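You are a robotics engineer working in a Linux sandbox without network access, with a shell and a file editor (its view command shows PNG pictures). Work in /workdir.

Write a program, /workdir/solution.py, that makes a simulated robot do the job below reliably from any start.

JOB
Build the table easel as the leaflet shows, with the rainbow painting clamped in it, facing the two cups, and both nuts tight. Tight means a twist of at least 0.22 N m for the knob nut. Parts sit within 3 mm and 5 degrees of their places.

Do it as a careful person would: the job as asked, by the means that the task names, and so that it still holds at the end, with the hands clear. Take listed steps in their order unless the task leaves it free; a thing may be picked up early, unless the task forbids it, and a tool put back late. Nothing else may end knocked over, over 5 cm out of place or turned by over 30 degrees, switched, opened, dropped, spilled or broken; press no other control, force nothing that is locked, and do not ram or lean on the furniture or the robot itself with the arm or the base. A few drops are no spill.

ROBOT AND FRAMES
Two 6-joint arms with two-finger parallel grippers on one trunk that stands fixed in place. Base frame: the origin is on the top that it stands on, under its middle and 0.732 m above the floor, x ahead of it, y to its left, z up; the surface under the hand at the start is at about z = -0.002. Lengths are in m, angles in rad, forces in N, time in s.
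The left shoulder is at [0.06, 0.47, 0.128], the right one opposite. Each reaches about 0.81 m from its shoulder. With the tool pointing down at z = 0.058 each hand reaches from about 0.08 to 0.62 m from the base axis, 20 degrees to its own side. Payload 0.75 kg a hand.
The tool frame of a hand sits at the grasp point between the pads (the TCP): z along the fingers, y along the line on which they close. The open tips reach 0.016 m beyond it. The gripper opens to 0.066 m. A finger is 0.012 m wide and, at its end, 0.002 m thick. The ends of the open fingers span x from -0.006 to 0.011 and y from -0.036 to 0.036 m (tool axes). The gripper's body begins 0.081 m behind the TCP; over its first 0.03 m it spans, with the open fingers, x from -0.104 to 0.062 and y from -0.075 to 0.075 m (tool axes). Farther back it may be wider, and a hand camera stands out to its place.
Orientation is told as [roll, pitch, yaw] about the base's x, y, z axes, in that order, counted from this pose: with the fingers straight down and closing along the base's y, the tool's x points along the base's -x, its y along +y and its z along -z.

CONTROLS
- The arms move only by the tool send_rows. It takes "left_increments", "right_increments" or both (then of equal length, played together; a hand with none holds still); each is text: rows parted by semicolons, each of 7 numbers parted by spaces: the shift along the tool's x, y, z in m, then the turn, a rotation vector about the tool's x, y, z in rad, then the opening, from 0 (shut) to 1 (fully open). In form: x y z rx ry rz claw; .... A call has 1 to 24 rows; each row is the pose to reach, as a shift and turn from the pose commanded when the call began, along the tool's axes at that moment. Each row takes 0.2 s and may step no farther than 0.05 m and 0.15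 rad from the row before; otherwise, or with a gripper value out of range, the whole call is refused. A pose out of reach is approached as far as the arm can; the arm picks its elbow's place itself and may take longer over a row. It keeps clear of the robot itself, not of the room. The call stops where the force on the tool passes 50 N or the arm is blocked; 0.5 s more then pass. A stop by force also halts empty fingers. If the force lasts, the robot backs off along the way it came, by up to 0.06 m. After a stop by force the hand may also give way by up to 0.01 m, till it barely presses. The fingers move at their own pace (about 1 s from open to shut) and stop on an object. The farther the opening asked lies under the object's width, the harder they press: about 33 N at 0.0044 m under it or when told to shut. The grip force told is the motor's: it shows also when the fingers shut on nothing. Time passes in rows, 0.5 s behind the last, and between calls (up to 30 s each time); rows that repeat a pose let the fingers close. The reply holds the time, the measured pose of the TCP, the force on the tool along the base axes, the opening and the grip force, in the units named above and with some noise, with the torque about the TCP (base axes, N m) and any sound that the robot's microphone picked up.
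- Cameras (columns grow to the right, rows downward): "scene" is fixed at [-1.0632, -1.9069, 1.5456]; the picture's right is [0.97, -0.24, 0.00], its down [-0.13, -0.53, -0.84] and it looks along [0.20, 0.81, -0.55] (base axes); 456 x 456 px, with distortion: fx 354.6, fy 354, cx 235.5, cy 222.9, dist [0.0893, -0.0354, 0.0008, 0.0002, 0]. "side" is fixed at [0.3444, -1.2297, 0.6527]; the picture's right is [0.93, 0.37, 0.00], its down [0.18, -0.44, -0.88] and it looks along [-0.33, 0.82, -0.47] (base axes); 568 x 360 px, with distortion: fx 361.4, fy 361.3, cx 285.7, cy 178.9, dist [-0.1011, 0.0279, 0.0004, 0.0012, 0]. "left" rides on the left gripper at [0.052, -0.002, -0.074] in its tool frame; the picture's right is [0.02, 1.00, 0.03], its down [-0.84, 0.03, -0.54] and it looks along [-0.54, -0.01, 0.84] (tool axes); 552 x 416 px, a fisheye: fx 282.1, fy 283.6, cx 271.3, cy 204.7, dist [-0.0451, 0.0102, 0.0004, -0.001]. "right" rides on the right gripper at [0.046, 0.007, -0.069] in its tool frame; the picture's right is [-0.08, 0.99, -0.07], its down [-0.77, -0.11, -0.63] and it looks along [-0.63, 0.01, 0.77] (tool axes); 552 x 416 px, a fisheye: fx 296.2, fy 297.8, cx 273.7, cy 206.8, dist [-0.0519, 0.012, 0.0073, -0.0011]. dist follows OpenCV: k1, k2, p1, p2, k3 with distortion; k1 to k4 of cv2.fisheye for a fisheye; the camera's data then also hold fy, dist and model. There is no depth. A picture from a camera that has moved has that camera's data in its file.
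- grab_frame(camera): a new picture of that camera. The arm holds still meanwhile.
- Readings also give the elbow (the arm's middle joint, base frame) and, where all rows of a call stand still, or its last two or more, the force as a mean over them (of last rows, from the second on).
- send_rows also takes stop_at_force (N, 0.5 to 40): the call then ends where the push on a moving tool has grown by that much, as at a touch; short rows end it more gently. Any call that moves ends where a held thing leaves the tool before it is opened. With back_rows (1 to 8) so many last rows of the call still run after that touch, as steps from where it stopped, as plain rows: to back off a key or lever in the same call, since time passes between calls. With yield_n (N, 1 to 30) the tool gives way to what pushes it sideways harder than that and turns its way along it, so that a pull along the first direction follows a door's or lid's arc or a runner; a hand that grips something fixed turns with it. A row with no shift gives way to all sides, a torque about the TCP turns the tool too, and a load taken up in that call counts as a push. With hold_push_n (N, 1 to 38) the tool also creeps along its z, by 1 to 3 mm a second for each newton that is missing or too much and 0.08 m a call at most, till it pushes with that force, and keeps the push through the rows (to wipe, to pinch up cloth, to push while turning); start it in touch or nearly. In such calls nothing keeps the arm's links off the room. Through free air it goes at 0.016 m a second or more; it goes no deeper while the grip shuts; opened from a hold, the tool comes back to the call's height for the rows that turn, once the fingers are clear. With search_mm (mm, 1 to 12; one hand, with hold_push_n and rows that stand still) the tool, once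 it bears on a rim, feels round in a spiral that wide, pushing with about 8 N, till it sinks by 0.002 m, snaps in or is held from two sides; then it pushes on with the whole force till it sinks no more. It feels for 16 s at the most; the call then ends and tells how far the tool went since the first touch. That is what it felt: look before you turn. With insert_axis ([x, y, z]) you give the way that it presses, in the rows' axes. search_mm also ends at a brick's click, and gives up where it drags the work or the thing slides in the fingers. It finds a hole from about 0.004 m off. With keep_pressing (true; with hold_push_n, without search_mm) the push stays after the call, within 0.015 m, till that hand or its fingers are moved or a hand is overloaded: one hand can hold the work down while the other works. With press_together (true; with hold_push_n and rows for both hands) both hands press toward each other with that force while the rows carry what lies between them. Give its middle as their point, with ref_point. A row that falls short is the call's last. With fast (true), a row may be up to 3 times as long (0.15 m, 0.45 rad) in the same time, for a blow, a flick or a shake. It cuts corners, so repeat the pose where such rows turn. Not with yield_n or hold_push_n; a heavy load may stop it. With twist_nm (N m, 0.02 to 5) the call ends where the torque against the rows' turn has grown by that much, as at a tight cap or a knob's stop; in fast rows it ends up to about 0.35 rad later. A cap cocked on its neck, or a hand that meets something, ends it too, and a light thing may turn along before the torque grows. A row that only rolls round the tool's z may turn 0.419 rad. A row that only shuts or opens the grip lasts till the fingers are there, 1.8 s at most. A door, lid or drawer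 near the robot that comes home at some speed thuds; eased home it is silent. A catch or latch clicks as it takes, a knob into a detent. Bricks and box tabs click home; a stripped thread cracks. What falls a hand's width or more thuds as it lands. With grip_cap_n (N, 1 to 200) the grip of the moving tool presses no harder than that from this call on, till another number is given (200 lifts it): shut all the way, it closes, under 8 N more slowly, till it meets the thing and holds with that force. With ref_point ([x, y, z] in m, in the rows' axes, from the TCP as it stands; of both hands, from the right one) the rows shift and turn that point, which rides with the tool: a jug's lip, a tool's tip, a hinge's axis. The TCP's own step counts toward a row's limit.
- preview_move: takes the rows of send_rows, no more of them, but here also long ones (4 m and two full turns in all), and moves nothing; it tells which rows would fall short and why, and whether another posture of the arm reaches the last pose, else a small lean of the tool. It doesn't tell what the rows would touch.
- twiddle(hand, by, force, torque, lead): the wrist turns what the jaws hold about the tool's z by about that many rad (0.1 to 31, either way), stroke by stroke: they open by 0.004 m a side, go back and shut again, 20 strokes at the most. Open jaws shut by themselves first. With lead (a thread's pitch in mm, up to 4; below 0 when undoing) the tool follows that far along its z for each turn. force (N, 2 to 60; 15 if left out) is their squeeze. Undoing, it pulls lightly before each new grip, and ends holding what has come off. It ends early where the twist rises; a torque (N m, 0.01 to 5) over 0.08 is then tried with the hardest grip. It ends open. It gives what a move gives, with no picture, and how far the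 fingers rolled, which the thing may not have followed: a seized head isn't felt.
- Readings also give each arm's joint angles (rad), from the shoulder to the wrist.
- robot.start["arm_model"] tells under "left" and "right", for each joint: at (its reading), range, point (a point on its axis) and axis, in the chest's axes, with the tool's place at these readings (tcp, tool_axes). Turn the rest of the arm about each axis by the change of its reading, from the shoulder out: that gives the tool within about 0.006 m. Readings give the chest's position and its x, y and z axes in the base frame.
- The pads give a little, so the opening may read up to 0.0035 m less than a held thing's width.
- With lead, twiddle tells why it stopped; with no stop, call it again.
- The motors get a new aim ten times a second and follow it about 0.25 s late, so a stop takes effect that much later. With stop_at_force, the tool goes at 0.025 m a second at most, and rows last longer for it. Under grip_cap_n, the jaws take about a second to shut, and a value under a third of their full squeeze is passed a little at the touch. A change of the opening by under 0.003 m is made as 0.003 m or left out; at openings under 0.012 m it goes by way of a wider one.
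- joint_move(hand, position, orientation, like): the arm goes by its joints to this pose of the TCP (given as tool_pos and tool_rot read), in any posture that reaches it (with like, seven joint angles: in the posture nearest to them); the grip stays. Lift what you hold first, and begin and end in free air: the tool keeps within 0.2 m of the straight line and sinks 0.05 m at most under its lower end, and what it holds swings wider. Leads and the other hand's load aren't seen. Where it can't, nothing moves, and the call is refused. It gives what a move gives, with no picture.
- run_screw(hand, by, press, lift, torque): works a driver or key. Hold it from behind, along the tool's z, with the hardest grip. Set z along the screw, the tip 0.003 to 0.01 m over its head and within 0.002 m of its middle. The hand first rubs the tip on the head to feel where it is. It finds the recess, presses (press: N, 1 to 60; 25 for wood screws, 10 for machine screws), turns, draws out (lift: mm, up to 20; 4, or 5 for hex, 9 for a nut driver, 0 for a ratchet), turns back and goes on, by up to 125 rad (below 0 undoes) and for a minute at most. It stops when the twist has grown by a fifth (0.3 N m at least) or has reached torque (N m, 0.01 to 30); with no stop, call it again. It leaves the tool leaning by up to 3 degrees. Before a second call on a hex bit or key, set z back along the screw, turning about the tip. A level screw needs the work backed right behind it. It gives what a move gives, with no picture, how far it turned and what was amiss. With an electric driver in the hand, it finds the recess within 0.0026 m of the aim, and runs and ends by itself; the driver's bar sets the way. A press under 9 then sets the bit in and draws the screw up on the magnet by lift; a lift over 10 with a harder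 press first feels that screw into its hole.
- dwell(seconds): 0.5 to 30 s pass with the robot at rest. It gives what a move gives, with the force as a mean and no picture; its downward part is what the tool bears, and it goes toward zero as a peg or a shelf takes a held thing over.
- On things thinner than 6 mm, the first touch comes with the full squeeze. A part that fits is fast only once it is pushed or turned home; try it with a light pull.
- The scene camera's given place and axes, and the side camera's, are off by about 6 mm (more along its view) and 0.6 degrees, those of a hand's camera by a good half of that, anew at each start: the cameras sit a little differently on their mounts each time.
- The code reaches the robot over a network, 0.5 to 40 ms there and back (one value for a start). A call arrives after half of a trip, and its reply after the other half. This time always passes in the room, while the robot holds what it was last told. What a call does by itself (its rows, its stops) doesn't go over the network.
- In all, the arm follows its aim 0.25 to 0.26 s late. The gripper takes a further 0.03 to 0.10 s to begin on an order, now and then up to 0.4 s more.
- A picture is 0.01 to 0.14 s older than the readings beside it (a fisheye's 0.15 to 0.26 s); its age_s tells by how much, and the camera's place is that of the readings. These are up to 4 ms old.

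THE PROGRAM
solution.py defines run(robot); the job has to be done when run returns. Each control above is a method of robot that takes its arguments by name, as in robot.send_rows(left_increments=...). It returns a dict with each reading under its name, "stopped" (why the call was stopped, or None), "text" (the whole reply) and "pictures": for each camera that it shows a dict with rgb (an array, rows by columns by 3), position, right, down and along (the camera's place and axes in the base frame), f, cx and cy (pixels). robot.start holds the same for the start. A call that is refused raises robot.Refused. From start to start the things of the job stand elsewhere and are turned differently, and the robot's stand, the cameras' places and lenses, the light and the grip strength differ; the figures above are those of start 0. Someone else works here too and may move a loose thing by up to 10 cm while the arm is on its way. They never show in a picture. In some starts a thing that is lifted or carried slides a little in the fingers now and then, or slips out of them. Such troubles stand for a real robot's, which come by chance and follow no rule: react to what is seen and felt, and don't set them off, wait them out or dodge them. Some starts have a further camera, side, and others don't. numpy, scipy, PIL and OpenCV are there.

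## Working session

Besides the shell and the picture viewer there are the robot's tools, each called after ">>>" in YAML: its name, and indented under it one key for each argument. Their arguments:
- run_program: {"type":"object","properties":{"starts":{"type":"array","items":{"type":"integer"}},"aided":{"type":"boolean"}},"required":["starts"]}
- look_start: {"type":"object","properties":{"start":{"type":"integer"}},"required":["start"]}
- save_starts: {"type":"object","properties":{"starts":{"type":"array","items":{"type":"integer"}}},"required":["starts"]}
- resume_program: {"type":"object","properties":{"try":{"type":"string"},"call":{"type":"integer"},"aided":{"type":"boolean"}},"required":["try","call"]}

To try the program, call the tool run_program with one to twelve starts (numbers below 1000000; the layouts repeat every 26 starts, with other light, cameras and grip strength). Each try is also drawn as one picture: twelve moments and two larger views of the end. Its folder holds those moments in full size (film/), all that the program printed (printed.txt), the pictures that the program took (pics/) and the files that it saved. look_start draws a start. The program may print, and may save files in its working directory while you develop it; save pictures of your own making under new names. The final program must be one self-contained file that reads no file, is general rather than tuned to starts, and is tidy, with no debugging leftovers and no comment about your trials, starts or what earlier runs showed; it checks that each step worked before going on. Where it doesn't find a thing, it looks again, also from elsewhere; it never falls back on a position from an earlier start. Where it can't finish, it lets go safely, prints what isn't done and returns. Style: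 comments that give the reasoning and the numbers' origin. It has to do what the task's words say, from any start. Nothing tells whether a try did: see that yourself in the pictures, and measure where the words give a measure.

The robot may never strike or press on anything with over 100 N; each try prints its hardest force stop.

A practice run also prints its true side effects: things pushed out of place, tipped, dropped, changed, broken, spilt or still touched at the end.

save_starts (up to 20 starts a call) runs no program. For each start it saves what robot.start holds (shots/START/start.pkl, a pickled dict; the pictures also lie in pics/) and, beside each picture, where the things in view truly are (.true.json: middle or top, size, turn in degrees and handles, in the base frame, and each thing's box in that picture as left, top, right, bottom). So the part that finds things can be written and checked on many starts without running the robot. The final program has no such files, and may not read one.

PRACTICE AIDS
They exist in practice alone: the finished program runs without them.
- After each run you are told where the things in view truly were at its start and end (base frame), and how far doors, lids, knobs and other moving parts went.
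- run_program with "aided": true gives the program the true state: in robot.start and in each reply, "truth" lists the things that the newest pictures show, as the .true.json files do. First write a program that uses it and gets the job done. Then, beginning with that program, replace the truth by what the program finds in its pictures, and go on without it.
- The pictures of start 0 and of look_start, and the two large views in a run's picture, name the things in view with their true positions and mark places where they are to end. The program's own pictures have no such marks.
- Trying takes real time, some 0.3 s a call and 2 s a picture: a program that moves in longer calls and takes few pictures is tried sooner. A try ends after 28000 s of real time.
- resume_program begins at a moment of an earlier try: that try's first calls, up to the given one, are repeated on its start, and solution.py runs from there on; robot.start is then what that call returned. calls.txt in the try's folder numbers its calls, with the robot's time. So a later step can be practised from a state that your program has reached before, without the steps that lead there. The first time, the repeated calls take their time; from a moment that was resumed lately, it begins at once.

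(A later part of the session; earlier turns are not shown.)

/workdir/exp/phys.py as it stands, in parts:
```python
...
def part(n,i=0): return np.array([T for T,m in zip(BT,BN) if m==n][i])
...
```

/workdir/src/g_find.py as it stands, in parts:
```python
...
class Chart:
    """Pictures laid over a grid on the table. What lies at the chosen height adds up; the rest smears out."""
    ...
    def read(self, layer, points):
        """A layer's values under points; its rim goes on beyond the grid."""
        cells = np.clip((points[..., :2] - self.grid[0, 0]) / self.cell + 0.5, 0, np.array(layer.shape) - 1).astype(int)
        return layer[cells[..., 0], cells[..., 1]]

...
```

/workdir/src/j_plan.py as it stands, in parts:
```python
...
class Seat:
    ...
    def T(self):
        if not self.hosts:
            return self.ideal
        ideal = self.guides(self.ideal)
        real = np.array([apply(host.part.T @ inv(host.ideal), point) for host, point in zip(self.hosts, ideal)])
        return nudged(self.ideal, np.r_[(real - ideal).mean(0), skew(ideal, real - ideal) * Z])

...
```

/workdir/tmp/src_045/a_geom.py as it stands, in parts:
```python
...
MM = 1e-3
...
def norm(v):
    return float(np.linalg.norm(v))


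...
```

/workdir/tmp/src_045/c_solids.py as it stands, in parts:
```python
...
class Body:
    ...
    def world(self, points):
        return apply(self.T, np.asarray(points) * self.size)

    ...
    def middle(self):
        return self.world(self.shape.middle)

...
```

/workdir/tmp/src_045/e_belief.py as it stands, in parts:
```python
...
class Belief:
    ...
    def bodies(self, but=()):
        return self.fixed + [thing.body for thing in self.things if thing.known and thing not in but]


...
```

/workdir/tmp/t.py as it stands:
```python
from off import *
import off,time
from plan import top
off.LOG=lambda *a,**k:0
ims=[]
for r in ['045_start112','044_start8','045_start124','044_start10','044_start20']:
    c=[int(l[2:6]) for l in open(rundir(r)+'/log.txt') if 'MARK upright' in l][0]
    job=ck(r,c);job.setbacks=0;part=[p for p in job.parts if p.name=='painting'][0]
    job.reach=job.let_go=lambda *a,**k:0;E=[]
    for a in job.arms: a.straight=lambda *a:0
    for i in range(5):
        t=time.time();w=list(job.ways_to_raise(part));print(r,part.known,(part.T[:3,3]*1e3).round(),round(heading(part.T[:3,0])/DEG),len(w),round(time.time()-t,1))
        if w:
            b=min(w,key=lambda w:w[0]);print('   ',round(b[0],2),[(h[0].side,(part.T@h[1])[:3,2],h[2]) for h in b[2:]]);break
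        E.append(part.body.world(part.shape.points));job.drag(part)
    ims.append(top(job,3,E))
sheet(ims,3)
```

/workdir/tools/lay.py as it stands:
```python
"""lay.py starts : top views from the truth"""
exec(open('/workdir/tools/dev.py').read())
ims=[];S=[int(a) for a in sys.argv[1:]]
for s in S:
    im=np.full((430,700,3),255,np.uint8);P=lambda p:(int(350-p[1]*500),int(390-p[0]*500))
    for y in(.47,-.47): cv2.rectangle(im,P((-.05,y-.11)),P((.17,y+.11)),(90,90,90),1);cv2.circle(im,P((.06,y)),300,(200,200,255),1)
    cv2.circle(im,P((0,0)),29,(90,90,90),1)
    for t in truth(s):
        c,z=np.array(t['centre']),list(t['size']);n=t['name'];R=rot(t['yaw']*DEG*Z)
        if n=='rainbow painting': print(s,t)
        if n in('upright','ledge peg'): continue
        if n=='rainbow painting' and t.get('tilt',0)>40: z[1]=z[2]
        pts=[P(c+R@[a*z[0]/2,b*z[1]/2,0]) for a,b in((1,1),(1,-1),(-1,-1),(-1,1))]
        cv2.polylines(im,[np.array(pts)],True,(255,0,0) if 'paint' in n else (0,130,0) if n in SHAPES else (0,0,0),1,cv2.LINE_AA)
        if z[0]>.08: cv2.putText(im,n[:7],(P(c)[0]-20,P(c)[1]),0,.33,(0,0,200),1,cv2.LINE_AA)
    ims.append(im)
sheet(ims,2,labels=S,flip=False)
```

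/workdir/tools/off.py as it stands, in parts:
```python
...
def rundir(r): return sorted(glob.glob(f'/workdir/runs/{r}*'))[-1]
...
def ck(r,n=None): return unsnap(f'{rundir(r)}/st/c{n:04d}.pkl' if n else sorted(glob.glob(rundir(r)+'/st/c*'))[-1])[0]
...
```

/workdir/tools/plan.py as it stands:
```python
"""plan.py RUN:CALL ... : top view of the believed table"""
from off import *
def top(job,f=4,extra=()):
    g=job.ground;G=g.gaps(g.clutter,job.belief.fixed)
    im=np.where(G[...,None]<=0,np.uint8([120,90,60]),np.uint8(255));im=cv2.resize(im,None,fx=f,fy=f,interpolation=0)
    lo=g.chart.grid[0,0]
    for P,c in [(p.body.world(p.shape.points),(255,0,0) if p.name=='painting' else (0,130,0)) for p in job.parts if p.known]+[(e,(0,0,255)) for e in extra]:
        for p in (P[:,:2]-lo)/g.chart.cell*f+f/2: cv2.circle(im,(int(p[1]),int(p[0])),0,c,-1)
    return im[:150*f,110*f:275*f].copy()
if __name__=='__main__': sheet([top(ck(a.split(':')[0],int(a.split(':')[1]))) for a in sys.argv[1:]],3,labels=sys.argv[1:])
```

```bash
cd /workdir && cat src/j_plan.py src/i_space.py
```

```text
# ----------------------------------------------------------------------------
# The kinds of parts: how they lie, where they are held, and where they go
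# ----------------------------------------------------------------------------

def ring(count, axis=Z):
    return [turn(axis * 2 * math.pi * i / count) for i in range(count)]


class Kind:
    """rests: how such a part usually lies, on the bare table or on something.
    odd: its other axes that may be up after a fall.
    alike: turns that leave it the same. guides: its points that have to meet their counterparts, in mm.
    pinches: point, closing axis, width, the side that the fingers come from (or any), and a cost.
    From that side the tips end 7 mm past the point, however the hand leans.
    """

    def __init__(self, name, shape, rests, odd, alike, guides, pinches):
        self.name, self.shape, self.alike, self.guides = name, shape, np.array(alike), np.array(guides) * MM
        self.rests = [Rest(shape, *rest) for rest in rests]
        self.odd = [Rest(shape, up, 0, (1, 2), sum(self.alike[:, :3, :3] @ up @ up > 0.99) % 12) for up in odd]
        grasps, up = {}, self.rests[0].R[2]
        level = [same for same in alike if abs(up @ same[:3, :3] @ up) > 0.99]      # the others would only tip the fingers
        for (point, closing, width, side, cost), same, sign in itertools.product(pinches, level, (1, -1)):
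            square = pose(frame(np.roll(closing, 1), np.cross(sign * closing, np.roll(closing, 1))))
            for tool in ring(24, closing) @ square:
                across, _, ahead = -side @ tool[:3, :3]
                if ahead > -0.01:
                    T = same @ moved(tool, (point + side * (7 * ahead + 6 * abs(across) - 7)) * MM)
                    grasps[(T.round(5) + 0.0).tobytes()] = T, width * MM, cost
        self.pads, self.widths, self.costs = [np.array(column) for column in zip(*grasps.values())]

    def grasps(self, size):
        """The tool's pose in the part's axes for each grasp."""
        return scaled(self.pads, size) @ shift(*-PAD)

    def openings(self, size):
        return np.minimum(self.widths * size + 12 * MM, OPEN)


def scaled(T, size):
    T = np.array(T)
    T[..., :3, 3] *= size
    return T


FLAT, SAME, ANY = (0.3, 0.3), ring(1), np.zeros(3)
ENDS_AND_FACES = [a @ b for a in ring(2) for b in ring(2, X)]
MIDDLE, HOLES = [(0, 0, 0)], [(x, 0, 0) for x in POSTS]
KINDS = {kind.name: kind for kind in (
    Kind("base", BASE, [(Z,)], [], SAME, MIDDLE,
         [((x, y, z), X, 22, Z, cost) for x in (-89.25, 89.25) for y, z, cost in ((54, 13, 0), (-75, 23, 1))]),
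    Kind("clamp bar", CLAMP_BAR, [(unit((0, -10, 49)), 0, (1, 2)), (Z, -1, (3, 5))], [-Z, Y, -Y, X, -X], SAME, HOLES,
         [((x, -13, 9.5), Y, 54, Z, abs(x) / 100) for x in (0, -22, 22, -42, 42, -72, 72)]
         + [((x, -13, 2.5), Y, 54, -Z, 1) for x in (-72, 72)]
         + [((x, y, 6), Z, 12, np.sign(y) * Y, 1) for x in (-42, 42) for y in (7, -33)]),
    Kind("ledge", LEDGE, [(Z,)], [-Z, unit((0, -11, -29)), Y, -Y, X, -X], SAME, HOLES,
         [((x, 1.5, 24), Y, 25, Z, abs(x) / 40) for x in (0, -30, 30, -56, 56, -66, 66, -76, 76)]
         + [((x, -13, 6), Y, 54, -Z, 2) for x in (-72, 72)]
         + [((x, y, width / 2), Z, width, np.sign(y) * Y, 2) for x in (0, -76, 76) for y, width in ((7, 32), (-35, 21))]),
    Kind("painting", PAINTING, [(Z, 3, (4, 1)), (Y, 2, (3, 4), 2), (unit(3 * Y + Z), 1, (3, 5)), (-Y, 2, (3, 4))],
         [-Z, X, -X], SAME, [(x, 0, -51) for x in POSTS],
         [((x, 0, z), Y, 16, ANY, abs(x) / 100) for x in (0, -26, 26, -52, 52) for z in (-40, 0, 40) if z or abs(x) > 50]),
    Kind("upright", UPRIGHT, [(X, 14, (4, 3)), (X, 2, (4, 3))], [Y], ring(2), MIDDLE,
         [(2 * side + z * Z, closing, width, side, (z - 115) ** 2 / 2000)
          for z in (60, 100, 115, 135, 160, 190) for closing, width, side in ((Y, 14, ANY), (X, 20, Y))]),
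    Kind("foot rail", FOOT_RAIL, [(Z, 0, FLAT, 2)], [Y], ENDS_AND_FACES, HOLES,
         [((x, 0, 1.5), Y, 32, Z, x / 60) for x in (0, 30, 56, 66, 76)] + [((0, 4, 0), Z, 16, Y, 0)]),
    Kind("head rail", HEAD_RAIL, [(Z, 0, FLAT, 2)], [Y], ENDS_AND_FACES, HOLES,
         [((x, 0, 3.3), Y, 26, Z, x / 100) for x in (0, 20, 38)] + [((0, 3, 0), Z, 12, Y, 0)]),
    Kind("nut", NUT, [(Z, 0, FLAT, 0)], [-Z, X], ring(12), [(0, 0, -7)], [((0, 0, 3), Y, 30, Z, 0), ((0, 0, -2.5), Y, 30, -Z, 1)]),
    Kind("cup", CUP, [(Z, 0, FLAT, 0)], [-Z, X], ring(12), MIDDLE, [((0, 0, 22), Y, 36, ANY, 0), ((0, 0, 14), Y, 36, -Z, 1)]),
    # The tips have to pass a peg's axis, but stay above the rails of its cradle, 5 mm below that.
    # Where the hand has to lean across the cradle, it takes the peg by its ends.
    Kind("peg", PEG, [(X, 8, (1.5, 1)), (X, 0, (1, 1))], [Z], ring(24), [(0, 0, 19)],
         [((4.2, 0, -13), Y, 16, X, 0), ((1.8, 0, -2.5), Z, 43, X, 1)]),
)}


class Part(Thing):
    def __init__(self, belief, kind):
        super().__init__(belief, kind.name, kind.shape)
        self.kind, self.seat, self.missed, self.tumbled = kind, None, False, False

    @property
    def rests(self):
        """The ways in which it may lie, going by what is known."""
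        ups = self.kind.alike[:, :3, :3] @ self.T[2, :3]
        return [rest for rest in self.kind.odd if self.known and max(ups @ rest.R[2]) > 0.95] or self.kind.rests

    @property
    def needs_both_hands(self):
        return self.name == "painting" and abs(self.T[2, 1]) > 0.7

    def fall(self):
        """Till it has been seen again, a part that was lost counts as lying right below."""
        self.put(Rest(self.shape, self.T[2, :3]).at(self.body.middle[:2], 0, self.belief.size), spread(20, 20))
        self.tumbled = True


class Seat:
    """A part's place on the base, in mm, and the play that it has there. It goes in along way for depth mm.

    narrows are the stages that it has to pass before it may be let go: how far in each one ends, and how far
    toward the easel's back to aim in it. hosts are the seats of the parts that its guides meet (without any,
    that is the base). The uprights stand loosely and lean, and each seat goes along with its hosts.
    """

    def __init__(self, base, name, place, depth, narrows, hosts=(), way=-Z, R=None, play=0.6, thread=0):
        self.base, self.kind, self.local, self.play = base, KINDS[name], pose(R, np.array(place) * MM), play
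        self.length, self.narrows, self.hosts, self.local_way = depth * MM, np.array(narrows) * MM, hosts, way
        self.part, self.checked = None, False
        self.thread, self.strokes = thread * MM, 0       # the most that is left to screw down; it is 0 once tight

    @property
    def ideal(self):
        return self.base.T @ scaled(self.local, self.base.belief.size)

    @property
    def way(self):
        return self.base.T[:3, :3] @ self.local_way

    @property
    def depth(self):
        return self.length * self.base.belief.size

    def guides(self, T):
        return apply(T, self.kind.guides * self.base.belief.size)

    @property
    def T(self):
        if not self.hosts:
            return self.ideal
        ideal = self.guides(self.ideal)
        real = np.array([apply(host.part.T @ inv(host.ideal), point) for host, point in zip(self.hosts, ideal)])
        return nudged(self.ideal, np.r_[(real - ideal).mean(0), skew(ideal, real - ideal) * Z])

    def jacobian(self):
        J, points = self.base.jacobian(), self.guides(self.ideal)
        if not self.hosts:
            return J
        moves = np.array([twists(shift(*-point))[:3] @ (host.part.jacobian() - J) for host, point in zip(self.hosts, points)])
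        return J + twists(shift(*points.mean(0))) @ np.vstack([moves.mean(0), np.outer(Z, skew(points, moves))])

    def before(self, distance):
        """The part's pose this far short of home."""
        seat = copy.copy(self)
        seat.local = moved(self.local, -distance / self.base.belief.size * self.local_way)
        return seat.T

    def expect(self, distance):
        """Take the part to be this far short of home. Its far ends may be 1.5 mm off, and a nut anywhere on its thread."""
        play = spread(self.play + self.thread / (3 * MM) * Z, 1.5 * MM / self.kind.shape.radius / DEG)
        self.part.put(self.before(distance), play, self)

    def offset(self):
        """How far the part is short of home, how far it is off the way in, and how far it is turned."""
        off = gap(self.part.T, self.T)
        return off[:3] @ self.way, norm(np.cross(off[:3], self.way)), norm(off[3:])


def skew(points, moves):
    """How far the line from the first point to the last turns about z when they move a little."""
    span = points[-1] - points[0]
    return np.cross(Z, span) @ (moves[-1] - moves[0]) / max(span @ span, 1e-9)


def leaflet_steps(base):
    """The seats, step by step. Each height follows from the parts below it."""
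    tip, peg, shoulder = SOCKET_FLOOR + np.array([STUD_TIP, PEG_HOLE, SHOULDER])
    ledge = peg + 8
    groove, clamp = ledge + 14, ledge + 14 + 102
    past_shoulders = [(tip - shoulder + 10, 0)]
    past_wall_then_lip = [(5, -2), (14, 2)]       # the groove is only 2 mm wider than the painting is thick
    uprights = [Seat(base, "upright", (x, 0, SOCKET_FLOOR), BEAM_TOP - SOCKET_FLOOR, [(10, 0)], play=0.3) for x in POSTS]
    shelf = [Seat(base, "ledge", (0, 0, ledge), tip - ledge, past_shoulders, uprights)]
    steps = [uprights,
             [Seat(base, "foot rail", (0, 0, BEAM_TOP + 8), tip - BEAM_TOP, past_shoulders, uprights)],
             [Seat(base, "peg", (72 * side, 0, peg), 19, [(12, 0)], [upright], -side * X, frame(-side * X, Z), (0.5, 0.5, 1.5))
              for side, upright in zip((-1, 1), uprights)],
             shelf,
             [Seat(base, "painting", (0, -20, groove + 51), 18, past_wall_then_lip, shelf * 2, play=(1.5, 1, 0.5))],
             [Seat(base, "clamp bar", (0, 0, clamp), tip - clamp, past_shoulders, uprights)],
             [Seat(base, "head rail", (0, 0, shoulder + 6), tip - shoulder, [(10, 0)], uprights)],
             [Seat(base, "nut", (x, 0, shoulder + 19), tip - shoulder - 12, [(5, 0)], [upright], thread=THREAD)
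              for x, upright in zip(POSTS, uprights)],
             [Seat(base, "cup", (x, y, RECESS_FLOOR), TRAY_TOP - RECESS_FLOOR, [(5, 0)]) for x, y in RECESSES]]
    return {seats[0].kind.name: seats for seats in steps}


STANDOFF = 30 * MM      # free moves begin and end this far from a grasp or a seat
REGRASP = 3             # setting a part down to take it anew costs as much as a very poor grasp


def strain(margin):
    """The cost of working this near to a joint's limit."""
    return np.where(margin > 0.04, 0.05 / np.maximum(margin, 0.04), np.inf)


def withdrawal(T):
    """The way by which open fingers leave a part: back along the tool, and up."""
    return unit(Z - T[..., :3, 2])


class Handling:
    """Which arm takes a part and how, and where it has to be set down on the way to be taken anew.

    Costs are tables by arm and grasp; infinite means that it can't be done. The grasps are those of the
    part's kind, unless other poses of the tool (in the part's axes) and an opening are given.
    """

    def __init__(self, part, arms, ground, grasps=None, opening=0.0):
        self.part, self.arms, self.ground, self.size = part, arms, ground, part.belief.size
        self.grasps, self.openings, costs = part.kind.grasps(self.size), part.kind.openings(self.size), part.kind.costs
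        if grasps is not None:
            self.grasps, self.openings, costs = grasps, np.full(len(grasps), opening), np.zeros(len(grasps))
        self.spaces = [Space(arm, ground, but=[part], other_arm=False) for arm in arms]
        body, self.holding = Body(part.shape, np.eye(4), self.size), np.tile(costs, (len(arms), 1)).astype(float)
        for (a, arm), g in itertools.product(enumerate(arms), range(len(self.grasps))):
            balls = arm.hand_balls(self.openings[g])
            if (body.distance(apply(self.grasps[g], balls[:, :3])) < balls[:, 3] + 1 * MM).any():
                self.holding[a, g] = np.inf

    def at(self, poses, shifts, allowed=None):
        """Costs of holding the part at each of these poses and at these shifts from it, and of letting go there."""
        allowed = np.isfinite(self.holding if allowed is None else self.holding + allowed)
        costs = np.full((len(poses), *allowed.shape), np.inf)
        for (a, space), opening in itertools.product(enumerate(self.spaces), set(self.openings)):
            g = np.flatnonzero(allowed[a] & (self.openings == opening))
            if not len(g):
                continue
            tools = (np.array(poses)[:, None] @ self.grasps[g]).reshape(-1, 4, 4)
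            _, first, same = np.unique(tools.reshape(-1, 16).round(4) + 0.0, axis=0, return_index=True, return_inverse=True)
            tools = np.array([tools[first]] * (len(shifts) + 3))
            tools[3:, :, :3, 3] += np.array(shifts)[:, None]
            tools[1:3, :, :3, 3] += np.multiply.outer([0.4 * STANDOFF, STANDOFF], withdrawal(tools[0]))
            postures, margin = space.arm.postures(tools)
            cost = strain(margin.min(0)) + np.where(np.ptp(postures, axis=0).max(1) > 2, np.inf, 0)
            gaps = np.full(len(cost), 1.0)
            for stage in postures:
                k = np.flatnonzero(np.isfinite(cost) & (gaps > 1.2 * MM))
                if len(k):
                    gaps[k] = np.minimum(gaps[k], space.clearance(stage[k], opening, reaching_in=True))
            cost += np.where(gaps > 1.2 * MM, 1 * MM / np.maximum(gaps, MM), np.inf)
            lack = -space.arm.kin.elbow_room(tools[0])
            for k in np.flatnonzero(np.isfinite(cost) & (lack > 0)):
                cost[k] += lack[k] / (20 * MM) if space.arm.allowed(postures[0, k], opening) else np.inf
            costs[:, a, g] = cost[same.ravel()].reshape(len(poses), -1)
        return costs

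    def slant(self, poses):
        """On the table, a grasp from straight above is the surest."""
        return 1 + (np.array(poses)[:, None] @ self.grasps)[:, None, :, 2, 2]

    def on_table(self, T, allowed=None):
        return (self.at([T], [1.5 * STANDOFF * Z], allowed) + self.slant([T]))[0]

    def in_seat(self, seat, allowed=None):
        """Costs for each of the part's alike poses in a seat."""
        back = np.linspace(0, seat.depth + STANDOFF, 3 + int(seat.depth / 0.03))[1:]
        return self.at(seat.T @ self.part.kind.alike, np.outer(back, -seat.way), allowed)

    def spots(self, random, keep_out=()):
        """Poses in which the part could be set down, and the costs of holding it there going by reach alone."""
        chart, part = self.ground.chart, self.part
        room = self.ground.gaps(self.ground.room, [*part.belief.bodies(but=[part]), *keep_out])
        free = chart.grid[(room > 20 * MM) & (abs(chart.grid - [0.3, 0]) < [0.25, 0.5]).all(2)]
        # It is put on an odd side only where it may have to be turned over, and then at a cost.
        rests = part.kind.rests[:1] + part.kind.odd * bool(part.parent or part.rests != part.kind.rests)
        rests = [Rest(part.shape, rest.R[2]) for rest in rests]
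        poses = np.array([rests[i % len(rests)].at(xy, random.uniform(0, 2 * math.pi), self.size)
                          for i, xy in enumerate(random.choice(free, 3000))])
        outline = part.shape.sparse * self.size @ poses[:, :3, :3].transpose(0, 2, 1) + poses[:, None, :3, 3]
        room = chart.read(room, outline).min(1)
        k = np.flatnonzero(room > 12 * MM)[:500]
        costs = np.full((len(k), *self.holding.shape), np.inf)
        for a, arm in enumerate(self.arms):
            tools, balls = poses[k, None] @ self.grasps, arm.hand_balls(OPEN)
            ok = np.isfinite(self.holding[a]) & (tools[..., 2, 2] < 0.1)
            ok[ok] = (tools[ok][:, 2, :3] @ balls[:, :3].T + tools[ok][:, 2, 3:] - balls[:, 3]).min(1) > 1.2 * MM
            costs[:, a][ok] = strain(np.minimum(*[arm.postures(shift(z=up) @ tools[ok])[1] for up in (0, 0.06)]) - 0.04)
        far = np.linalg.norm(poses[k, :2, 3] - part.T[:2, 3], axis=1)
        return poses[k], costs + self.slant(poses[k]) + (15 * MM / room[k] + far + (k % len(rests) > 0))[:, None, None]

    def stopover(self, random, here=0.0, finish=0.0, keep_out=()):
        """The best spot to set the part down on, and the costs of going by way of it.

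        here and finish are the costs of taking it up now and of its last move; it may need three spots in all.
        Whether the hand has room is slow to work out, so that is done only for the spot that seems best so far.
        """
        (poses, spots), tried = self.spots(random, keep_out), []
        while len(tried) < 80:
            to_go = finish
            for _ in range(3):
                onward = spots + REGRASP + (spots + self.holding + to_go).min((1, 2), keepdims=True)
                to_go = np.minimum(finish, onward.min(0))
            k = (here + onward).min((1, 2)).argmin()
            if k in tried:
                return poses[k], here + onward[k]
            tried.append(k)
            spots[k] = np.maximum(spots[k], self.on_table(poses[k], spots[k]))
        return None, self.holding + np.inf

    def best(self, costs):
        """The arm and the grasp that cost least."""
        if not np.isfinite(costs.min()):
            raise Trouble(f"no hand has a way to handle the {self.part.name}")
        a, grasp = np.unravel_index(costs.argmin(), costs.shape)
        return self.arms[a], grasp


# ----------------------------------------------------------------------------
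# Keeping clear of things
# ----------------------------------------------------------------------------

# The robot's own fixed parts and the wall behind the table, measured in the pictures (mm).
ARM_PLATE = Shape([box((-115, 105), 105, (0, 3)), rod(0, [(0, 103), (9, 103)], sides=12)], step=1)
ARM_COLUMN = Shape([rod(0, [(0, 80), (165, 70)], sides=12)], step=1)
MAST = Shape([rod(0, [(0, 58), (135, 45)], sides=12), rod((-10, 0, 0), [(135, 35), (900, 35)], sides=12),
              box((-600, -20), 60, (0, 900))], step=1)      # the robot lets no hand pass behind it
WALL = Shape([box((790, 900), 1000, (0, 900))], step=1)
BOARD_TOP = 20 * MM       # the boards and stands that the parts come on are no higher


class Space:
    """What one arm has to keep clear of, as things stand now."""

    FAR = 0.04       # greater distances aren't worked out

    def __init__(self, arm, ground, but=(), other_arm=True):
        self.arm, self.ground = arm, ground
        self.bodies = arm.belief.bodies(but=[arm.load, *but])
        self.other = arm.other.balls(arm.other.posture, arm.other.width) if other_arm else None
        self.load = np.zeros((0, 3))
        if arm.load and arm.load not in but:
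            self.load = apply(arm.load.value, arm.load.shape.sparse * arm.belief.size)

    def clearance(self, postures, width=None, reaching_in=False):
        """The least gap for each posture. Fingers that reach in for a part may come down beside or over its board."""
        centres, radii = self.arm.balls(postures, self.arm.width if width is None else width)
        T = self.arm.root @ self.arm.kin.forward(np.atleast_2d(postures))
        centres = np.concatenate([self.load @ T[:, :3, :3].transpose(0, 2, 1) + T[:, None, :3, 3], centres], 1)
        radii = np.r_[np.zeros(len(self.load)), radii]
        small = len(self.load) + 2 * len(FINGER_BALLS)
        radii[small:] += 3 * MM       # the hand's body and the links are known less well than the fingers
        gaps = np.hypot(np.maximum(centres[..., 2] - BOARD_TOP, 0), self.ground.chart.read(self.ground.clutter, centres))
        if reaching_in:
            gaps[:, :small] = 1
        gaps = np.minimum(gaps, centres[..., 2])
        for body in self.bodies:
            local = body.local(centres)
            near = np.maximum(body.shape.low - local, local - body.shape.high).max(2) < radii + self.FAR
            if body.shape is ARM_COLUMN:
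                near[:, -8:] = False       # the upper arm is joined to it
            if near.any():
                gaps[near] = np.minimum(gaps[near], body.shape.distance(local[near]) * body.size)
        if self.other:
            apart = cdist(centres.reshape(-1, 3), self.other[0][0]) - self.other[1] - 10 * MM
            gaps = np.minimum(gaps, apart.min(1).reshape(gaps.shape))
        gaps = np.minimum((gaps - radii).min(1), self.FAR)
        return gaps if reaching_in else np.minimum(gaps, 20 * MM + self.arm.kin.elbow_room(T) / 4)

    def path(self, start, end, margin, random):
        """Postures that lead from start to end, or None: two trees of clear moves are grown till they meet."""
        at_ends = self.clearance([start, end]) - 1 * MM

        def toward(a, b):
            """The farthest posture to which the straight way from a to b is clear."""
            postures = np.linspace(a, b, 2 + int(travel(a, b) / 0.008))
            # Near ends that are tight, the margin may build up gradually.
            need = np.minimum(at_ends[0] + 0.1 * travel(start, postures), at_ends[1] + 0.1 * travel(end, postures))
            for k in range(0, len(postures), 30):
                blocked = self.clearance(postures[k:k + 30]) < np.minimum(need[k:k + 30], margin)
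                if blocked.any():
                    return postures[int(0.8 * (k + blocked.argmax()))]
            return b

        if toward(start, end) is end:
            return [end]
        # The trees grow toward postures above the straight way, and toward any near its ends.
        n, kin = 400, self.arm.kin
        raised = kin.forward(start + np.clip(random.uniform(-0.5, 1.5, (n, 1)), 0, 1) * (end - start))
        inward = unit((kin.shoulder - raised[:, :3, 3]) * [1, 1, 0])
        raised[:, :3, 3] += random.uniform(0, 0.3, (n, 1)) * Z + random.uniform(0, 0.2, (n, 1)) * inward
        near = kin.forward(random.choice([start, end], n) + random.normal(size=(n, 6)) * random.uniform(0.03, 0.5, (n, 1)))
        goals, reach = kin.solve(np.stack([raised, near], 1).reshape(-1, 4, 4), self.arm.offset.value)
        trees = [[[start]], [[end]]]      # each branch is the whole way from its root
        for i, goal in enumerate(goals[reach > 0.05]):
            ways = [None, None]
            for side in (i % 2, 1 - i % 2):
                branch = trees[side][travel(np.array([way[-1] for way in trees[side]]), goal).argmin()]
                goal = toward(branch[-1], goal)
                ways[side] = branch + [goal]
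                if travel(branch[-1], goal) < 0.015:
                    break
                trees[side].append(ways[side])
            if all(ways) and ways[0][-1] is ways[1][-1]:
                corners, direct = ways[0] + ways[1][-2::-1], [0]
                while direct[-1] < len(corners) - 1:
                    ahead = range(len(corners) - 1, direct[-1] + 1, -1)
                    direct.append(next((k for k in ahead if toward(corners[direct[-1]], corners[k]) is corners[k]), direct[-1] + 1))
                return [corners[k] for k in direct[1:]]
        return None

    def viewpoints(self, points, distance, random, elevation=(25, 85), unlike=(), side=np.zeros(3)):
        """Postures from which the hand's camera sees these points, best first.

        unlike lists eyes to differ from, and side is a direction to look from.
        """
        arm, target, n = self.arm, points.mean(0), 4000
        up, round_ = random.uniform(*elevation, n) * DEG, random.uniform(-math.pi, math.pi, n)
        back = np.c_[np.cos(up) * np.cos(round_), np.cos(up) * np.sin(round_), np.sin(up)]
        far = distance * random.uniform(1, 1.6, n)
        right = unit(np.cross(back, random.normal(size=(n, 3))))
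        camera = np.tile(np.eye(4), (n, 1, 1))
        camera[:, :3] = np.stack([right, np.cross(right, back), -back, target + far[:, None] * back], 2)
        # The fingers fill the picture's middle; the open view lies 17 degrees off it.
        postures, margin = arm.postures(camera @ turn(-17 * DEG * X) @ inv(arm.mount))
        cost = far / distance + 0.5 * travel(arm.posture, postures) - 3 * back @ side
        for eye in unlike:
            cost += (back @ unit(eye - target)) ** 4
        k = np.flatnonzero(margin > 0.08)
        k = k[np.argsort(cost[k])[:500]]
        k = k[self.clearance(postures[k], OPEN) > 20 * MM][:40] if len(k) else k
        for i in k:
            eye = camera[i, :3, 3]
            rays, depth = unit(points - eye), np.linalg.norm(points - eye, axis=1)
            seen = cast(self.bodies, eye, rays)[0] > depth - 4 * MM
            if self.other:
                to = self.other[0][0] - eye
                along = np.clip(rays @ to.T, 0, depth[:, None])
                seen &= (np.linalg.norm(to - along[..., None] * rays[:, None], axis=2) > self.other[1] + 2 * MM).all(1)
            cost[i] -= 4 * seen.mean()
        return postures[k[np.argsort(cost[k])]]


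def travel(a, b):
    """Roughly how far the hand's parts go between two postures: each joint's turn times its lever in m."""
    return np.linalg.norm((b - a) * [0.5, 0.5, 0.4, 0.2, 0.25, 0.13], axis=-1)
```

```bash
cd /workdir && time tools/py tmp/t.py
```

```text
045_start112 True [507. 272.  11.] 101 0 1.3
045_start112 True [512. 272.  11.] 101 0 1.2
045_start112 True [512. 272.  11.] 101 0 1.3
045_start112 True [512. 272.  11.] 101 0 1.2
045_start112 True [512. 272.  11.] 101 0 1.2
044_start8 True [508. 270.  12.] 100 0 1.2
044_start8 True [513. 270.  12.] 100 0 1.2
044_start8 True [513. 270.  12.] 100 0 1.2
044_start8 True [513. 270.  12.] 100 0 1.2
044_start8 True [513. 270.  12.] 100 0 1.2
045_start124 True [460. 262.   8.] 117 0 1.6
045_start124 True [320. 197.   8.] 117 64 2.5
    0.58 [('right', array([ 0.49,  0.42, -0.77]), array([0., 1., 0.])), ('left', array([-0.51, -0.26, -0.82]), array([0., 0., 1.]))]
044_start10 True [415. 207.  13.] 92 72 1.9
    0.6 [('right', array([ 0.15,  0.73, -0.67]), array([0., 1., 0.])), ('left', array([ 0.03, -0.74, -0.67]), array([1., 0., 0.]))]
044_start20 True [464. 261.   8.] 113 0 1.6
044_start20 True [369. 191.   8.] 113 5 2.0
    1.19 [('right', array([ 0.51,  0.39, -0.77]), array([0., 1., 0.])), ('left', array([-0.46, -0.35, -0.82]), array([0., 0., 1.]))]
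real	0m28.435s
user	0m28.143s
sys	0m0.260s
```

View /workdir/tmp/a.png

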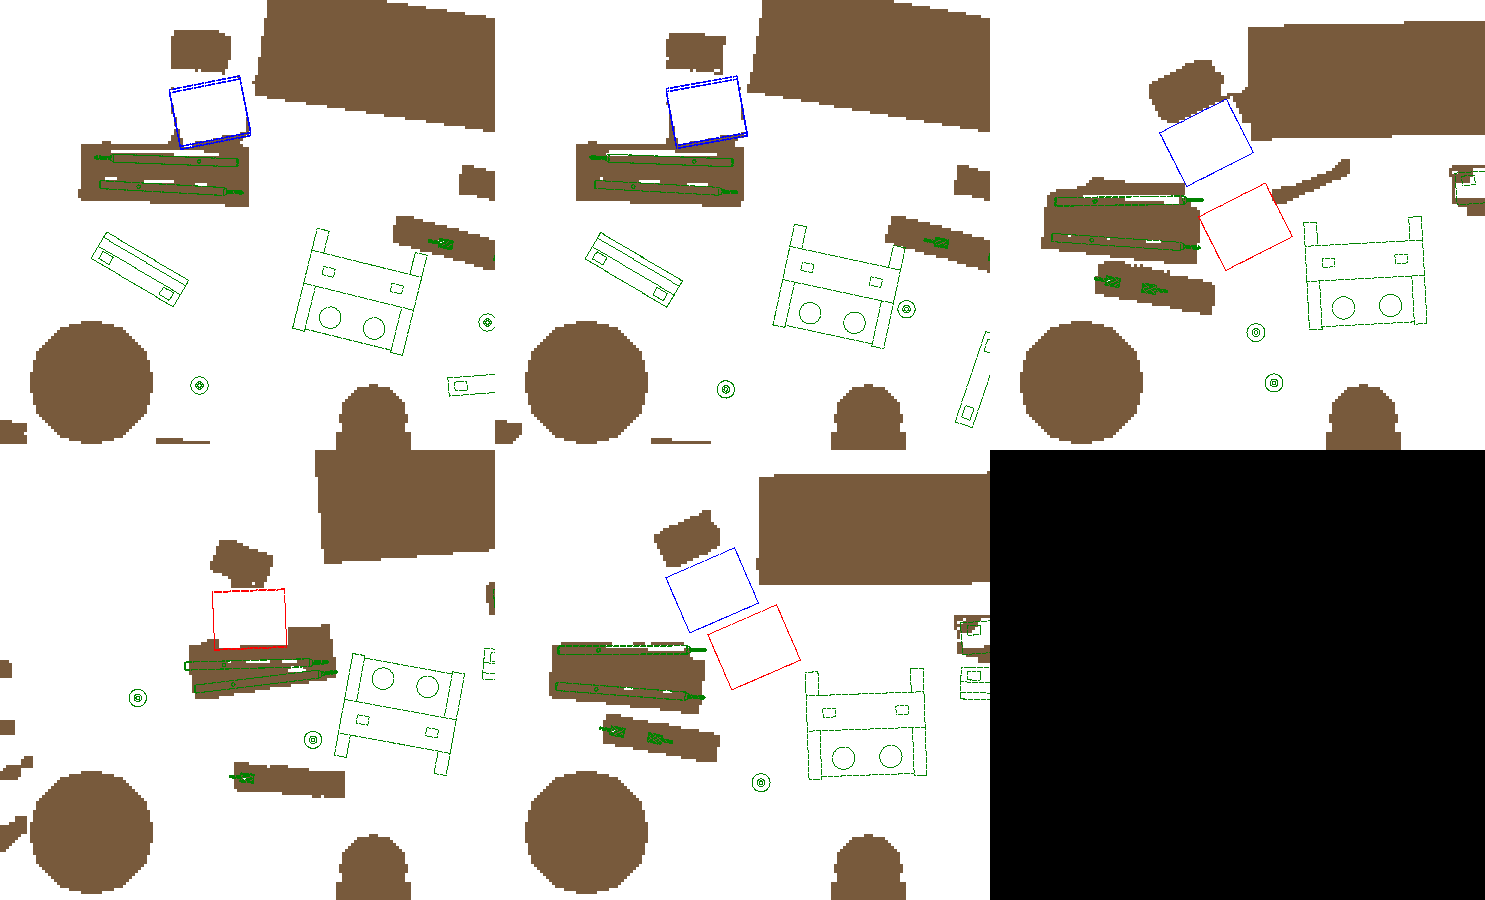

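```bash
cd /workdir && cat > tmp/t3.py <<'EOF'
from off import *
import off,time
off.LOG=lambda *a,**k:0
for r in ['045_start112','044_start8']:
    c=[int(l[2:6]) for l in open(rundir(r)+'/log.txt') if 'MARK upright' in l][0]
    self=job=ck(r,c);part=[p for p in job.parts if p.name=='painting'][0]
    body, ground, slides = part.body, self.ground, Chart([], (-0.2,) * 2, (0.2,) * 2, 5 * MM)
    taken = ground.chart.grid[ground.gaps(ground.clutter, self.belief.bodies(but=[part])) <= 0]
    taken, shifts = taken[(abs(taken - body.middle[:2]) < 0.3).all(1)], slides.grid.reshape(-1, 2)
    sides = ConvexHull(body.world(part.shape.corners)[:, :2]).equations
    gaps = np.array([(sides[:, :2] @ (taken - by).T + sides[:, 2:]).max(0).min(initial=0.03) for by in shifts])
    gaps = slides.read(gaps.reshape(slides.grid.shape[:2]), np.linspace(0, shifts, 30))
    into = gaps / (sides @ np.r_[body.middle[:2], 1]).max()
    out = cdist(body.middle[:2] + shifts, [arm.kin.shoulder[:2] for arm in self.arms]).max(1)
    for dy in (0,-.05,-.1,-.14,-.19):
        for dx in (0,-.01,-.02,-.03,-.04,-.06,-.08):
            k=np.linalg.norm(shifts-[dx,dy],axis=1).argmin()
            print('%5.2f %5.2f: %4.2f %4.2f %4.2f |'%(dx,dy,into[:,k].max(),into[-1,k],out[k]),end='')
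        print()
    print(part.T.round(3))
EOF
tools/py tmp/t3.py; grep -n "class Ground" -A48 src/g_find.py; ls runs/045_start112/ runs/045_start112/film | head -40
```

```text
 0.00  0.00: 0.16 0.16 0.87 |-0.01  0.00: 0.36 0.36 0.86 |-0.02  0.00: 0.56 0.56 0.86 |-0.03  0.00: 0.76 0.76 0.85 |-0.04  0.00: 0.93 0.93 0.85 |-0.06  0.00: 0.99 0.99 0.84 |-0.08  0.00: 0.99 0.99 0.83 |
 0.00 -0.05: 0.80 0.80 0.82 |-0.01 -0.05: 0.98 0.98 0.82 |-0.02 -0.05: 0.98 0.98 0.81 |-0.03 -0.05: 0.98 0.98 0.81 |-0.04 -0.05: 0.99 0.99 0.80 |-0.06 -0.05: 0.99 0.99 0.79 |-0.08 -0.05: 0.99 0.99 0.78 |
 0.00 -0.10: 0.90 0.59 0.78 |-0.01 -0.10: 0.99 0.49 0.78 |-0.02 -0.10: 0.99 0.53 0.77 |-0.03 -0.10: 0.99 0.53 0.77 |-0.04 -0.10: 0.99 0.53 0.76 |-0.06 -0.10: 0.99 0.49 0.75 |-0.08 -0.10: 0.99 0.53 0.74 |
 0.00 -0.14: 0.90 0.71 0.75 |-0.01 -0.14: 0.99 0.55 0.74 |-0.02 -0.14: 0.99 0.37 0.74 |-0.03 -0.14: 0.99 0.19 0.73 |-0.04 -0.14: 0.99 0.02 0.73 |-0.06 -0.14: 0.99 -0.20 0.72 |-0.08 -0.14: 0.99 -0.24 0.71 |
 0.00 -0.19: 0.88 0.81 0.71 |-0.01 -0.19: 0.99 0.63 0.70 |-0.02 -0.19: 0.99 0.45 0.70 |-0.03 -0.19: 0.99 0.33 0.69 |-0.04 -0.19: 0.99 0.19 0.69 |-0.06 -0.19: 0.99 -0.16 0.67 |-0.08 -0.19: 0.99 -0.51 0.66 |
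[[-0.19  0.08  0.98  0.51]
 [ 0.98 -0.    0.2   0.27]
 [ 0.02  1.   -0.07  0.01]
 [ 0.    0.    0.    1.  ]]
 0.00  0.00: 0.14 0.14 0.86 |-0.01  0.00: 0.35 0.35 0.86 |-0.02  0.00: 0.55 0.55 0.85 |-0.03  0.00: 0.75 0.75 0.85 |-0.04  0.00: 0.92 0.92 0.84 |-0.06  0.00: 0.99 0.99 0.84 |-0.08  0.00: 0.99 0.99 0.83 |
 0.00 -0.05: 0.99 0.99 0.82 |-0.01 -0.05: 0.99 0.99 0.82 |-0.02 -0.05: 0.91 0.79 0.81 |-0.03 -0.05: 0.91 0.91 0.81 |-0.04 -0.05: 0.99 0.99 0.80 |-0.06 -0.05: 0.99 0.99 0.79 |-0.08 -0.05: 0.99 0.99 0.78 |
 0.00 -0.10: 0.99 0.53 0.78 |-0.01 -0.10: 0.99 0.48 0.78 |-0.02 -0.10: 0.99 0.48 0.77 |-0.03 -0.10: 0.91 0.41 0.76 |-0.04 -0.10: 0.98 0.45 0.76 |-0.06 -0.10: 0.98 0.43 0.75 |-0.08 -0.10: 0.99 0.48 0.74 |
 0.00 -0.14: 0.99 0.64 0.75 |-0.01 -0.14: 0.99 0.46 0.74 |-0.02 -0.14: 0.99 0.28 0.74 |-0.03 -0.14: 0.99 0.10 0.73 |-0.04 -0.14: 0.93 0.02 0.73 |-0.06 -0.14: 0.98 -0.29 0.71 |-0.08 -0.14: 0.98 -0.27 0.70 |
 0.00 -0.19: 0.99 0.72 0.71 |-0.01 -0.19: 0.99 0.64 0.70 |-0.02 -0.19: 0.99 0.46 0.70 |-0.03 -0.19: 0.99 0.28 0.69 |-0.04 -0.19: 0.99 0.10 0.68 |-0.06 -0.19: 0.91 -0.16 0.67 |-0.08 -0.19: 0.98 -0.51 0.66 |
[[-0.18  0.07  0.98  0.51]
 [ 0.98 -0.01  0.18  0.27]
 [ 0.02  1.   -0.07  0.01]
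 [ 0.    0.    0.    1.  ]]
178:class Ground:
179-    """Where the table is bare, leaving the kit's parts aside: not under a board, a stand or a neighbour's things.
180-
181-    room holds the distance to the next spot that isn't known to be bare, clutter to one that is known not to be.
182-    """
183-
184-    def __init__(self):
185-        self.chart = Chart([], *BENCH, 5 * MM)
186-        self.votes = np.zeros(self.chart.grid.shape[:2])
187-        self.room = self.clutter = self.votes + 1
188-
189-    def update(self, pictures, bodies):
190-        self.chart.pictures = pictures
191-        points = np.dstack([self.chart.grid, 0 * self.votes])
192-        for picture, pixels, shown, far in self.chart.views(0):
193-            light, rg, gb = [tone[picture.cell(pixels[shown])] for tone in picture.tones]
194-            bare = (light > -0.45) & (abs(rg) < 0.13) & (abs(rg + gb) < 0.17)
195-            open_view = cast(bodies, picture.eye, unit(points[shown] - picture.eye))[4] < 0
196-            # A board hides some bare table from each side, so one sight of the table outweighs two of a board.
197-            self.votes[shown] += open_view * np.where(bare, 2.5, -1) / far ** 2
198-        for body in bodies:
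199-            if body.shape is not LEAFLET and abs(body.world(body.shape.corners)[:, 2].min()) < 2 * MM:
200-                under = body.distance(points + 2 * MM * Z) < np.where(self.votes == 0, 25 * MM, 4 * MM)
201-                self.votes[under] = np.maximum(self.votes[under], 1)
202-        speck = np.ones((3, 3))
203-        taken = ndimage.binary_closing(ndimage.binary_opening(self.votes <= 0, speck), speck, 2)
204-        self.room = ndimage.distance_transform_edt(~taken) * self.chart.cell
205-        self.clutter = ndimage.distance_transform_edt(~(taken & (self.votes < 0))) * self.chart.cell
206-
207-    def gaps(self, layer, bodies):
208-        """One of the two layers with bodies added to it; below zero inside whatever is in the way."""
209-        points = np.dstack([self.chart.grid, 0 * layer])
210-        layer = np.min([layer] + [body.distance(points + min(body.middle[2], 15 * MM) * Z) for body in bodies], 0)
211-        return layer - ndimage.distance_transform_edt(layer <= 0) * self.chart.cell
runs/045_start112/:
calls.txt
film
film.png
log.txt
pics
printed.txt
solution.py
st

runs/045_start112/film:
00_0s.png
01_106s.png
02_180s.png
03_363s.png
04_559s.png
05_943s.png
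06_1164s.png
07_1595s.png
08_1967s.png
09_2689s.png
10_3142s.png
11_3567s.png
```

```bash
cd /workdir && cat src/d_parts.py; tools/py tools/lay.py 8 34 60 112 2>&1 | tail -5; grep -n "pic" runs/045_start112/log.txt | head -0; tools/lq 045_start112 0 2000 | grep -n -i "paint" | head -20
```

```text
# ----------------------------------------------------------------------------
# The kit and the gripper. Sizes in mm, measured in close-up pictures; the whole
# kit is scaled by one factor that is estimated along with everything else.
# Easel axes: x along the rails, the cups toward -y, z up.
# ----------------------------------------------------------------------------

POSTS = (-62, 62)          # the uprights' places along every rail
BEAM_TOP, SOCKET_FLOOR = 36, 6
SHOULDER, STUD_TIP, PEG_HOLE = 225, 254, 69      # along an upright, from its foot
THREAD, PITCH = 7, 1       # a nut slips on till it is this far from home, and is turned the rest of the way
RECESSES, RECESS_FLOOR, TRAY_TOP = ((-40, -78), (40, -78)), 6, 14


def slots(half_x, half_y, z):
    return [box((x - half_x, x + half_x), half_y, z) for x in POSTS]


def tapered(rings, stuff):
    """A bar along z through rings of (z, half width in x, half width in y)."""
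    return Solid([(a * x, b * y, z) for z, x, y in rings for a in (-1, 1) for b in (-1, 1)], stuff)


BASE = Shape([box(100, 30, (0, BEAM_TOP), WOOD), box(78.5, (-108, -30), (0, TRAY_TOP), WOOD),
              box((-100, -78.5), (-112, 70), (0, 20), WOOD), box((78.5, 100), (-112, 70), (0, 20), WOOD)],
             slots(10.4, 7.4, (SOCKET_FLOOR, BEAM_TOP))
             + [rod((x, y, 0), [(RECESS_FLOOR, 19), (TRAY_TOP, 19)], sides=32) for x, y in RECESSES])
UPRIGHT = Shape([tapered([(0, 8, 5), (2, 10, 7), (SHOULDER - 5, 10, 7), (SHOULDER, 7, 4.5)], WOOD),
                 rod(0, [(SHOULDER, 2.9), (STUD_TIP - 3, 2.9), (STUD_TIP, 0.8)], STEEL)],
                [rod((0, 0, PEG_HOLE), [(-10, 3), (10, 3)], axis=0)])
FOOT_RAIL = Shape([box(84, 16, 8, BROWN)], slots(10.9, 7.9, 8))
PEG = Shape([rod(0, [(-24, 7.4), (-23.5, 7.9), (0, 7.9)], BROWN), rod(0, [(0, 2.5), (17, 2.5), (19, 1.7)], YELLOW)])
LEDGE = Shape([box(84, (-11, 14), (0, 32), WOOD), box(84, (-40, -11), (0, 14), WOOD),
               box(84, (-40, -29), (14, 21), WOOD)], slots(10.5, 7.5, (0, 32)))
PAINTING = Shape([box(63.5, 7.8, 51, BLACK), box(63.5, (7.8, 8), 51, PALE), box(63.5, (-8, -7.8), (34, 51), BLACK)]
                 + [box(x, (-8, -7.8), (-51, 34), hue)
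                    for x, hue in (((-63.5, -21), YELLOW), ((-21, 25), RED), ((25, 63.5), BLUE))])
CLAMP_BAR = Shape([box(84, (-40, 14), (0, 12), RED), box(30, (-40, -35), (-10, 0), RED)], slots(11, 8, (0, 12)))
HEAD_RAIL = Shape([box(80, 13, 6, WOOD)], [rod((x, 0, 0), [(-6, 4.3), (6, 4.3)]) for x in POSTS])
NUT = Shape([rod(0, [(-3, 15.2), (7, 15.2)], BLACK, sides=36), rod(0, [(-7, 6.5), (-3, 6.5)], BLACK)],
            [rod(0, [(-7, 3.2), (7, 3.2)])])
CUP = Shape([rod(0, [(0, 18), (30, 18)], MIRROR, sides=36)], [rod(0, [(2, 17.2), (30, 17.2)], sides=36)])

# The leaflet leans back by 30 degrees from its front edge and shows drawings in four columns and three rows.
LEAFLET = Shape([Solid([(x, y, z) for x in (-212, 212) for y, z in ((0, 0), (152, 268), (162, 268), (196, 0))], PALE)])
DRAWING_COLUMNS, DRAWING_HEIGHTS = np.array([-150, -50, 50, 150]) * MM, np.array([42, 116, 181]) * MM

# A finger as rings of (z, x from, x to, y from, y to) in tool axes, y counted from its pad.
FINGER = np.array([(16, -1, 10.5, -0.5, 2), (-20, -14.5, 17, 3, 18), (-45, -24, 28, 5, 28),
                   (-73, -30, 24, 7, 31)]) * MM
FINGER_EDGES = np.array([[(10, 0, 15.3), (-0.5, 0, 15.3)], [(-0.5, 0, 15.3), (-26.2, 7.1, -55)],
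                         [(19.6, 21.5, -34), (10, -0.3, 15.3)]]) * MM    # its outline as its camera sees it
PAD = np.array([4, 0, 9]) * MM       # the fingers toe in, so they touch near their tips
TIP = np.array([4.5, 0, 16]) * MM

# The same and the rest of the hand as balls (x, y, z, radius), for keeping clear of things.
FINGER_BALLS = np.array([(0.5, 1.3, 14.5, 1.5), (8.5, 1.3, 14.5, 1.5), (-1, 3, 9, 2.6), (8.5, 3, 9, 2.6),
                         (-3, 5, 2, 4), (8, 5, 2, 4), (-6, 8, -8, 6), (8.5, 8, -8, 6), (-9, 11, -20, 8.5),
                         (9, 11, -20, 8.5), (-13, 15, -36, 11.5), (12, 15, -36, 11.5),
                         (-13, 19, -56, 14), (13, 19, -56, 14)]) * MM
HAND_BALLS = np.array([(x, y, -86, 16) for x in (-9, 9) for y in np.linspace(-64, 64, 8)]
                      + [(0, 0, -116, 26), (0, 0, -150, 32), (0, 0, -188, 37), (-34, 0, -100, 16),
                         (-42, 0, -124, 18), (-68, 0, -122, 20), (32, 0, -85, 7)]
                      + [(x, y, z, 15) for x, z in ((-76, -116), (-98, -109), (-102, -127)) for y in (-11, 11)]) * MM
8 {'name': 'rainbow painting', 'centre': [0.507, 0.268, 0.009], 'size': [0.12, 0.015, 0.096], 'yaw': -80.0, 'tilt': 86, 'foot_top_z': [-0.003, 0.021], 'box': [315, 198, 395, 270]}
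34 {'name': 'rainbow painting', 'centre': [0.508, 0.275, 0.009], 'size': [0.12, 0.015, 0.096], 'yaw': -79.0, 'tilt': 86, 'foot_top_z': [-0.003, 0.021], 'box': [311, 219, 379, 278]}
60 {'name': 'rainbow painting', 'centre': [0.502, 0.263, 0.009], 'size': [0.12, 0.015, 0.096], 'yaw': -86.0, 'tilt': 86, 'foot_top_z': [-0.003, 0.02], 'box': [264, 144, 380, 221]}
62:1221 fetch painting direct inf by table inf here inf finish 0.17
68:1251 identified painting True [493.74 269.82 12.07] [ 0.02 1. -0.07] [([0.49, 0.26, 0.00], -80.0, 86)]
69:1251 fetch painting direct inf by table inf here inf finish 0.17
75:1280 identified painting True [482.82 269.77 11.47] [ 0.02 1. -0.07] [([0.48, 0.26, 0.00], -80.0, 86)]
76:1280 fetch painting direct inf by table inf here inf finish 0.17
82:1308 identified painting True [473.14 269.07 11.41] [ 0.03 1. -0.07] [([0.47, 0.26, 0.00], -80.0, 86)]
83:1308 fetch painting direct inf by table inf here inf finish 0.17
89:1335 identified painting True [461.86 266.28 11.45] [ 0.02 1. -0.07] [([0.46, 0.26, 0.00], -83.0, 86)]
90:1335 fetch painting direct inf by table inf here inf finish 0.17
96:1361 identified painting True [450.71 265.24 11.15] [ 0.02 1. -0.08] [([0.45, 0.26, 0.00], -83.0, 86)]
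97:1366 fetch painting direct inf by table inf here inf finish 0.17
103:1383 TROUBLE no grasp of the painting suits its place
104:1393 identified painting True [440.13 263.78 11.01] [ 0.03 1. -0.07] [([0.43, 0.26, 0.00], -84.0, 86)]
105:1393 fetch painting direct inf by table inf here inf finish 0.17
111:1421 identified painting True [428.48 264.41 11.5 ] [ 0.03 1. -0.07] [([0.42, 0.26, 0.00], -84.0, 86)]
112:1421 fetch painting direct inf by table inf here inf finish 0.17
118:1449 identified painting True [419.04 264.05 11.58] [ 0.03 1. -0.06] [([0.41, 0.26, 0.00], -85.0, 86)]
119:1449 fetch painting direct inf by table inf here inf finish 0.17
125:1473 identified painting True [409.31 263.45 12.34] [ 0.03 1. -0.06] [([0.40, 0.26, 0.00], -86.0, 86)]
126:1473 fetch painting direct inf by table inf here inf finish 0.17
```

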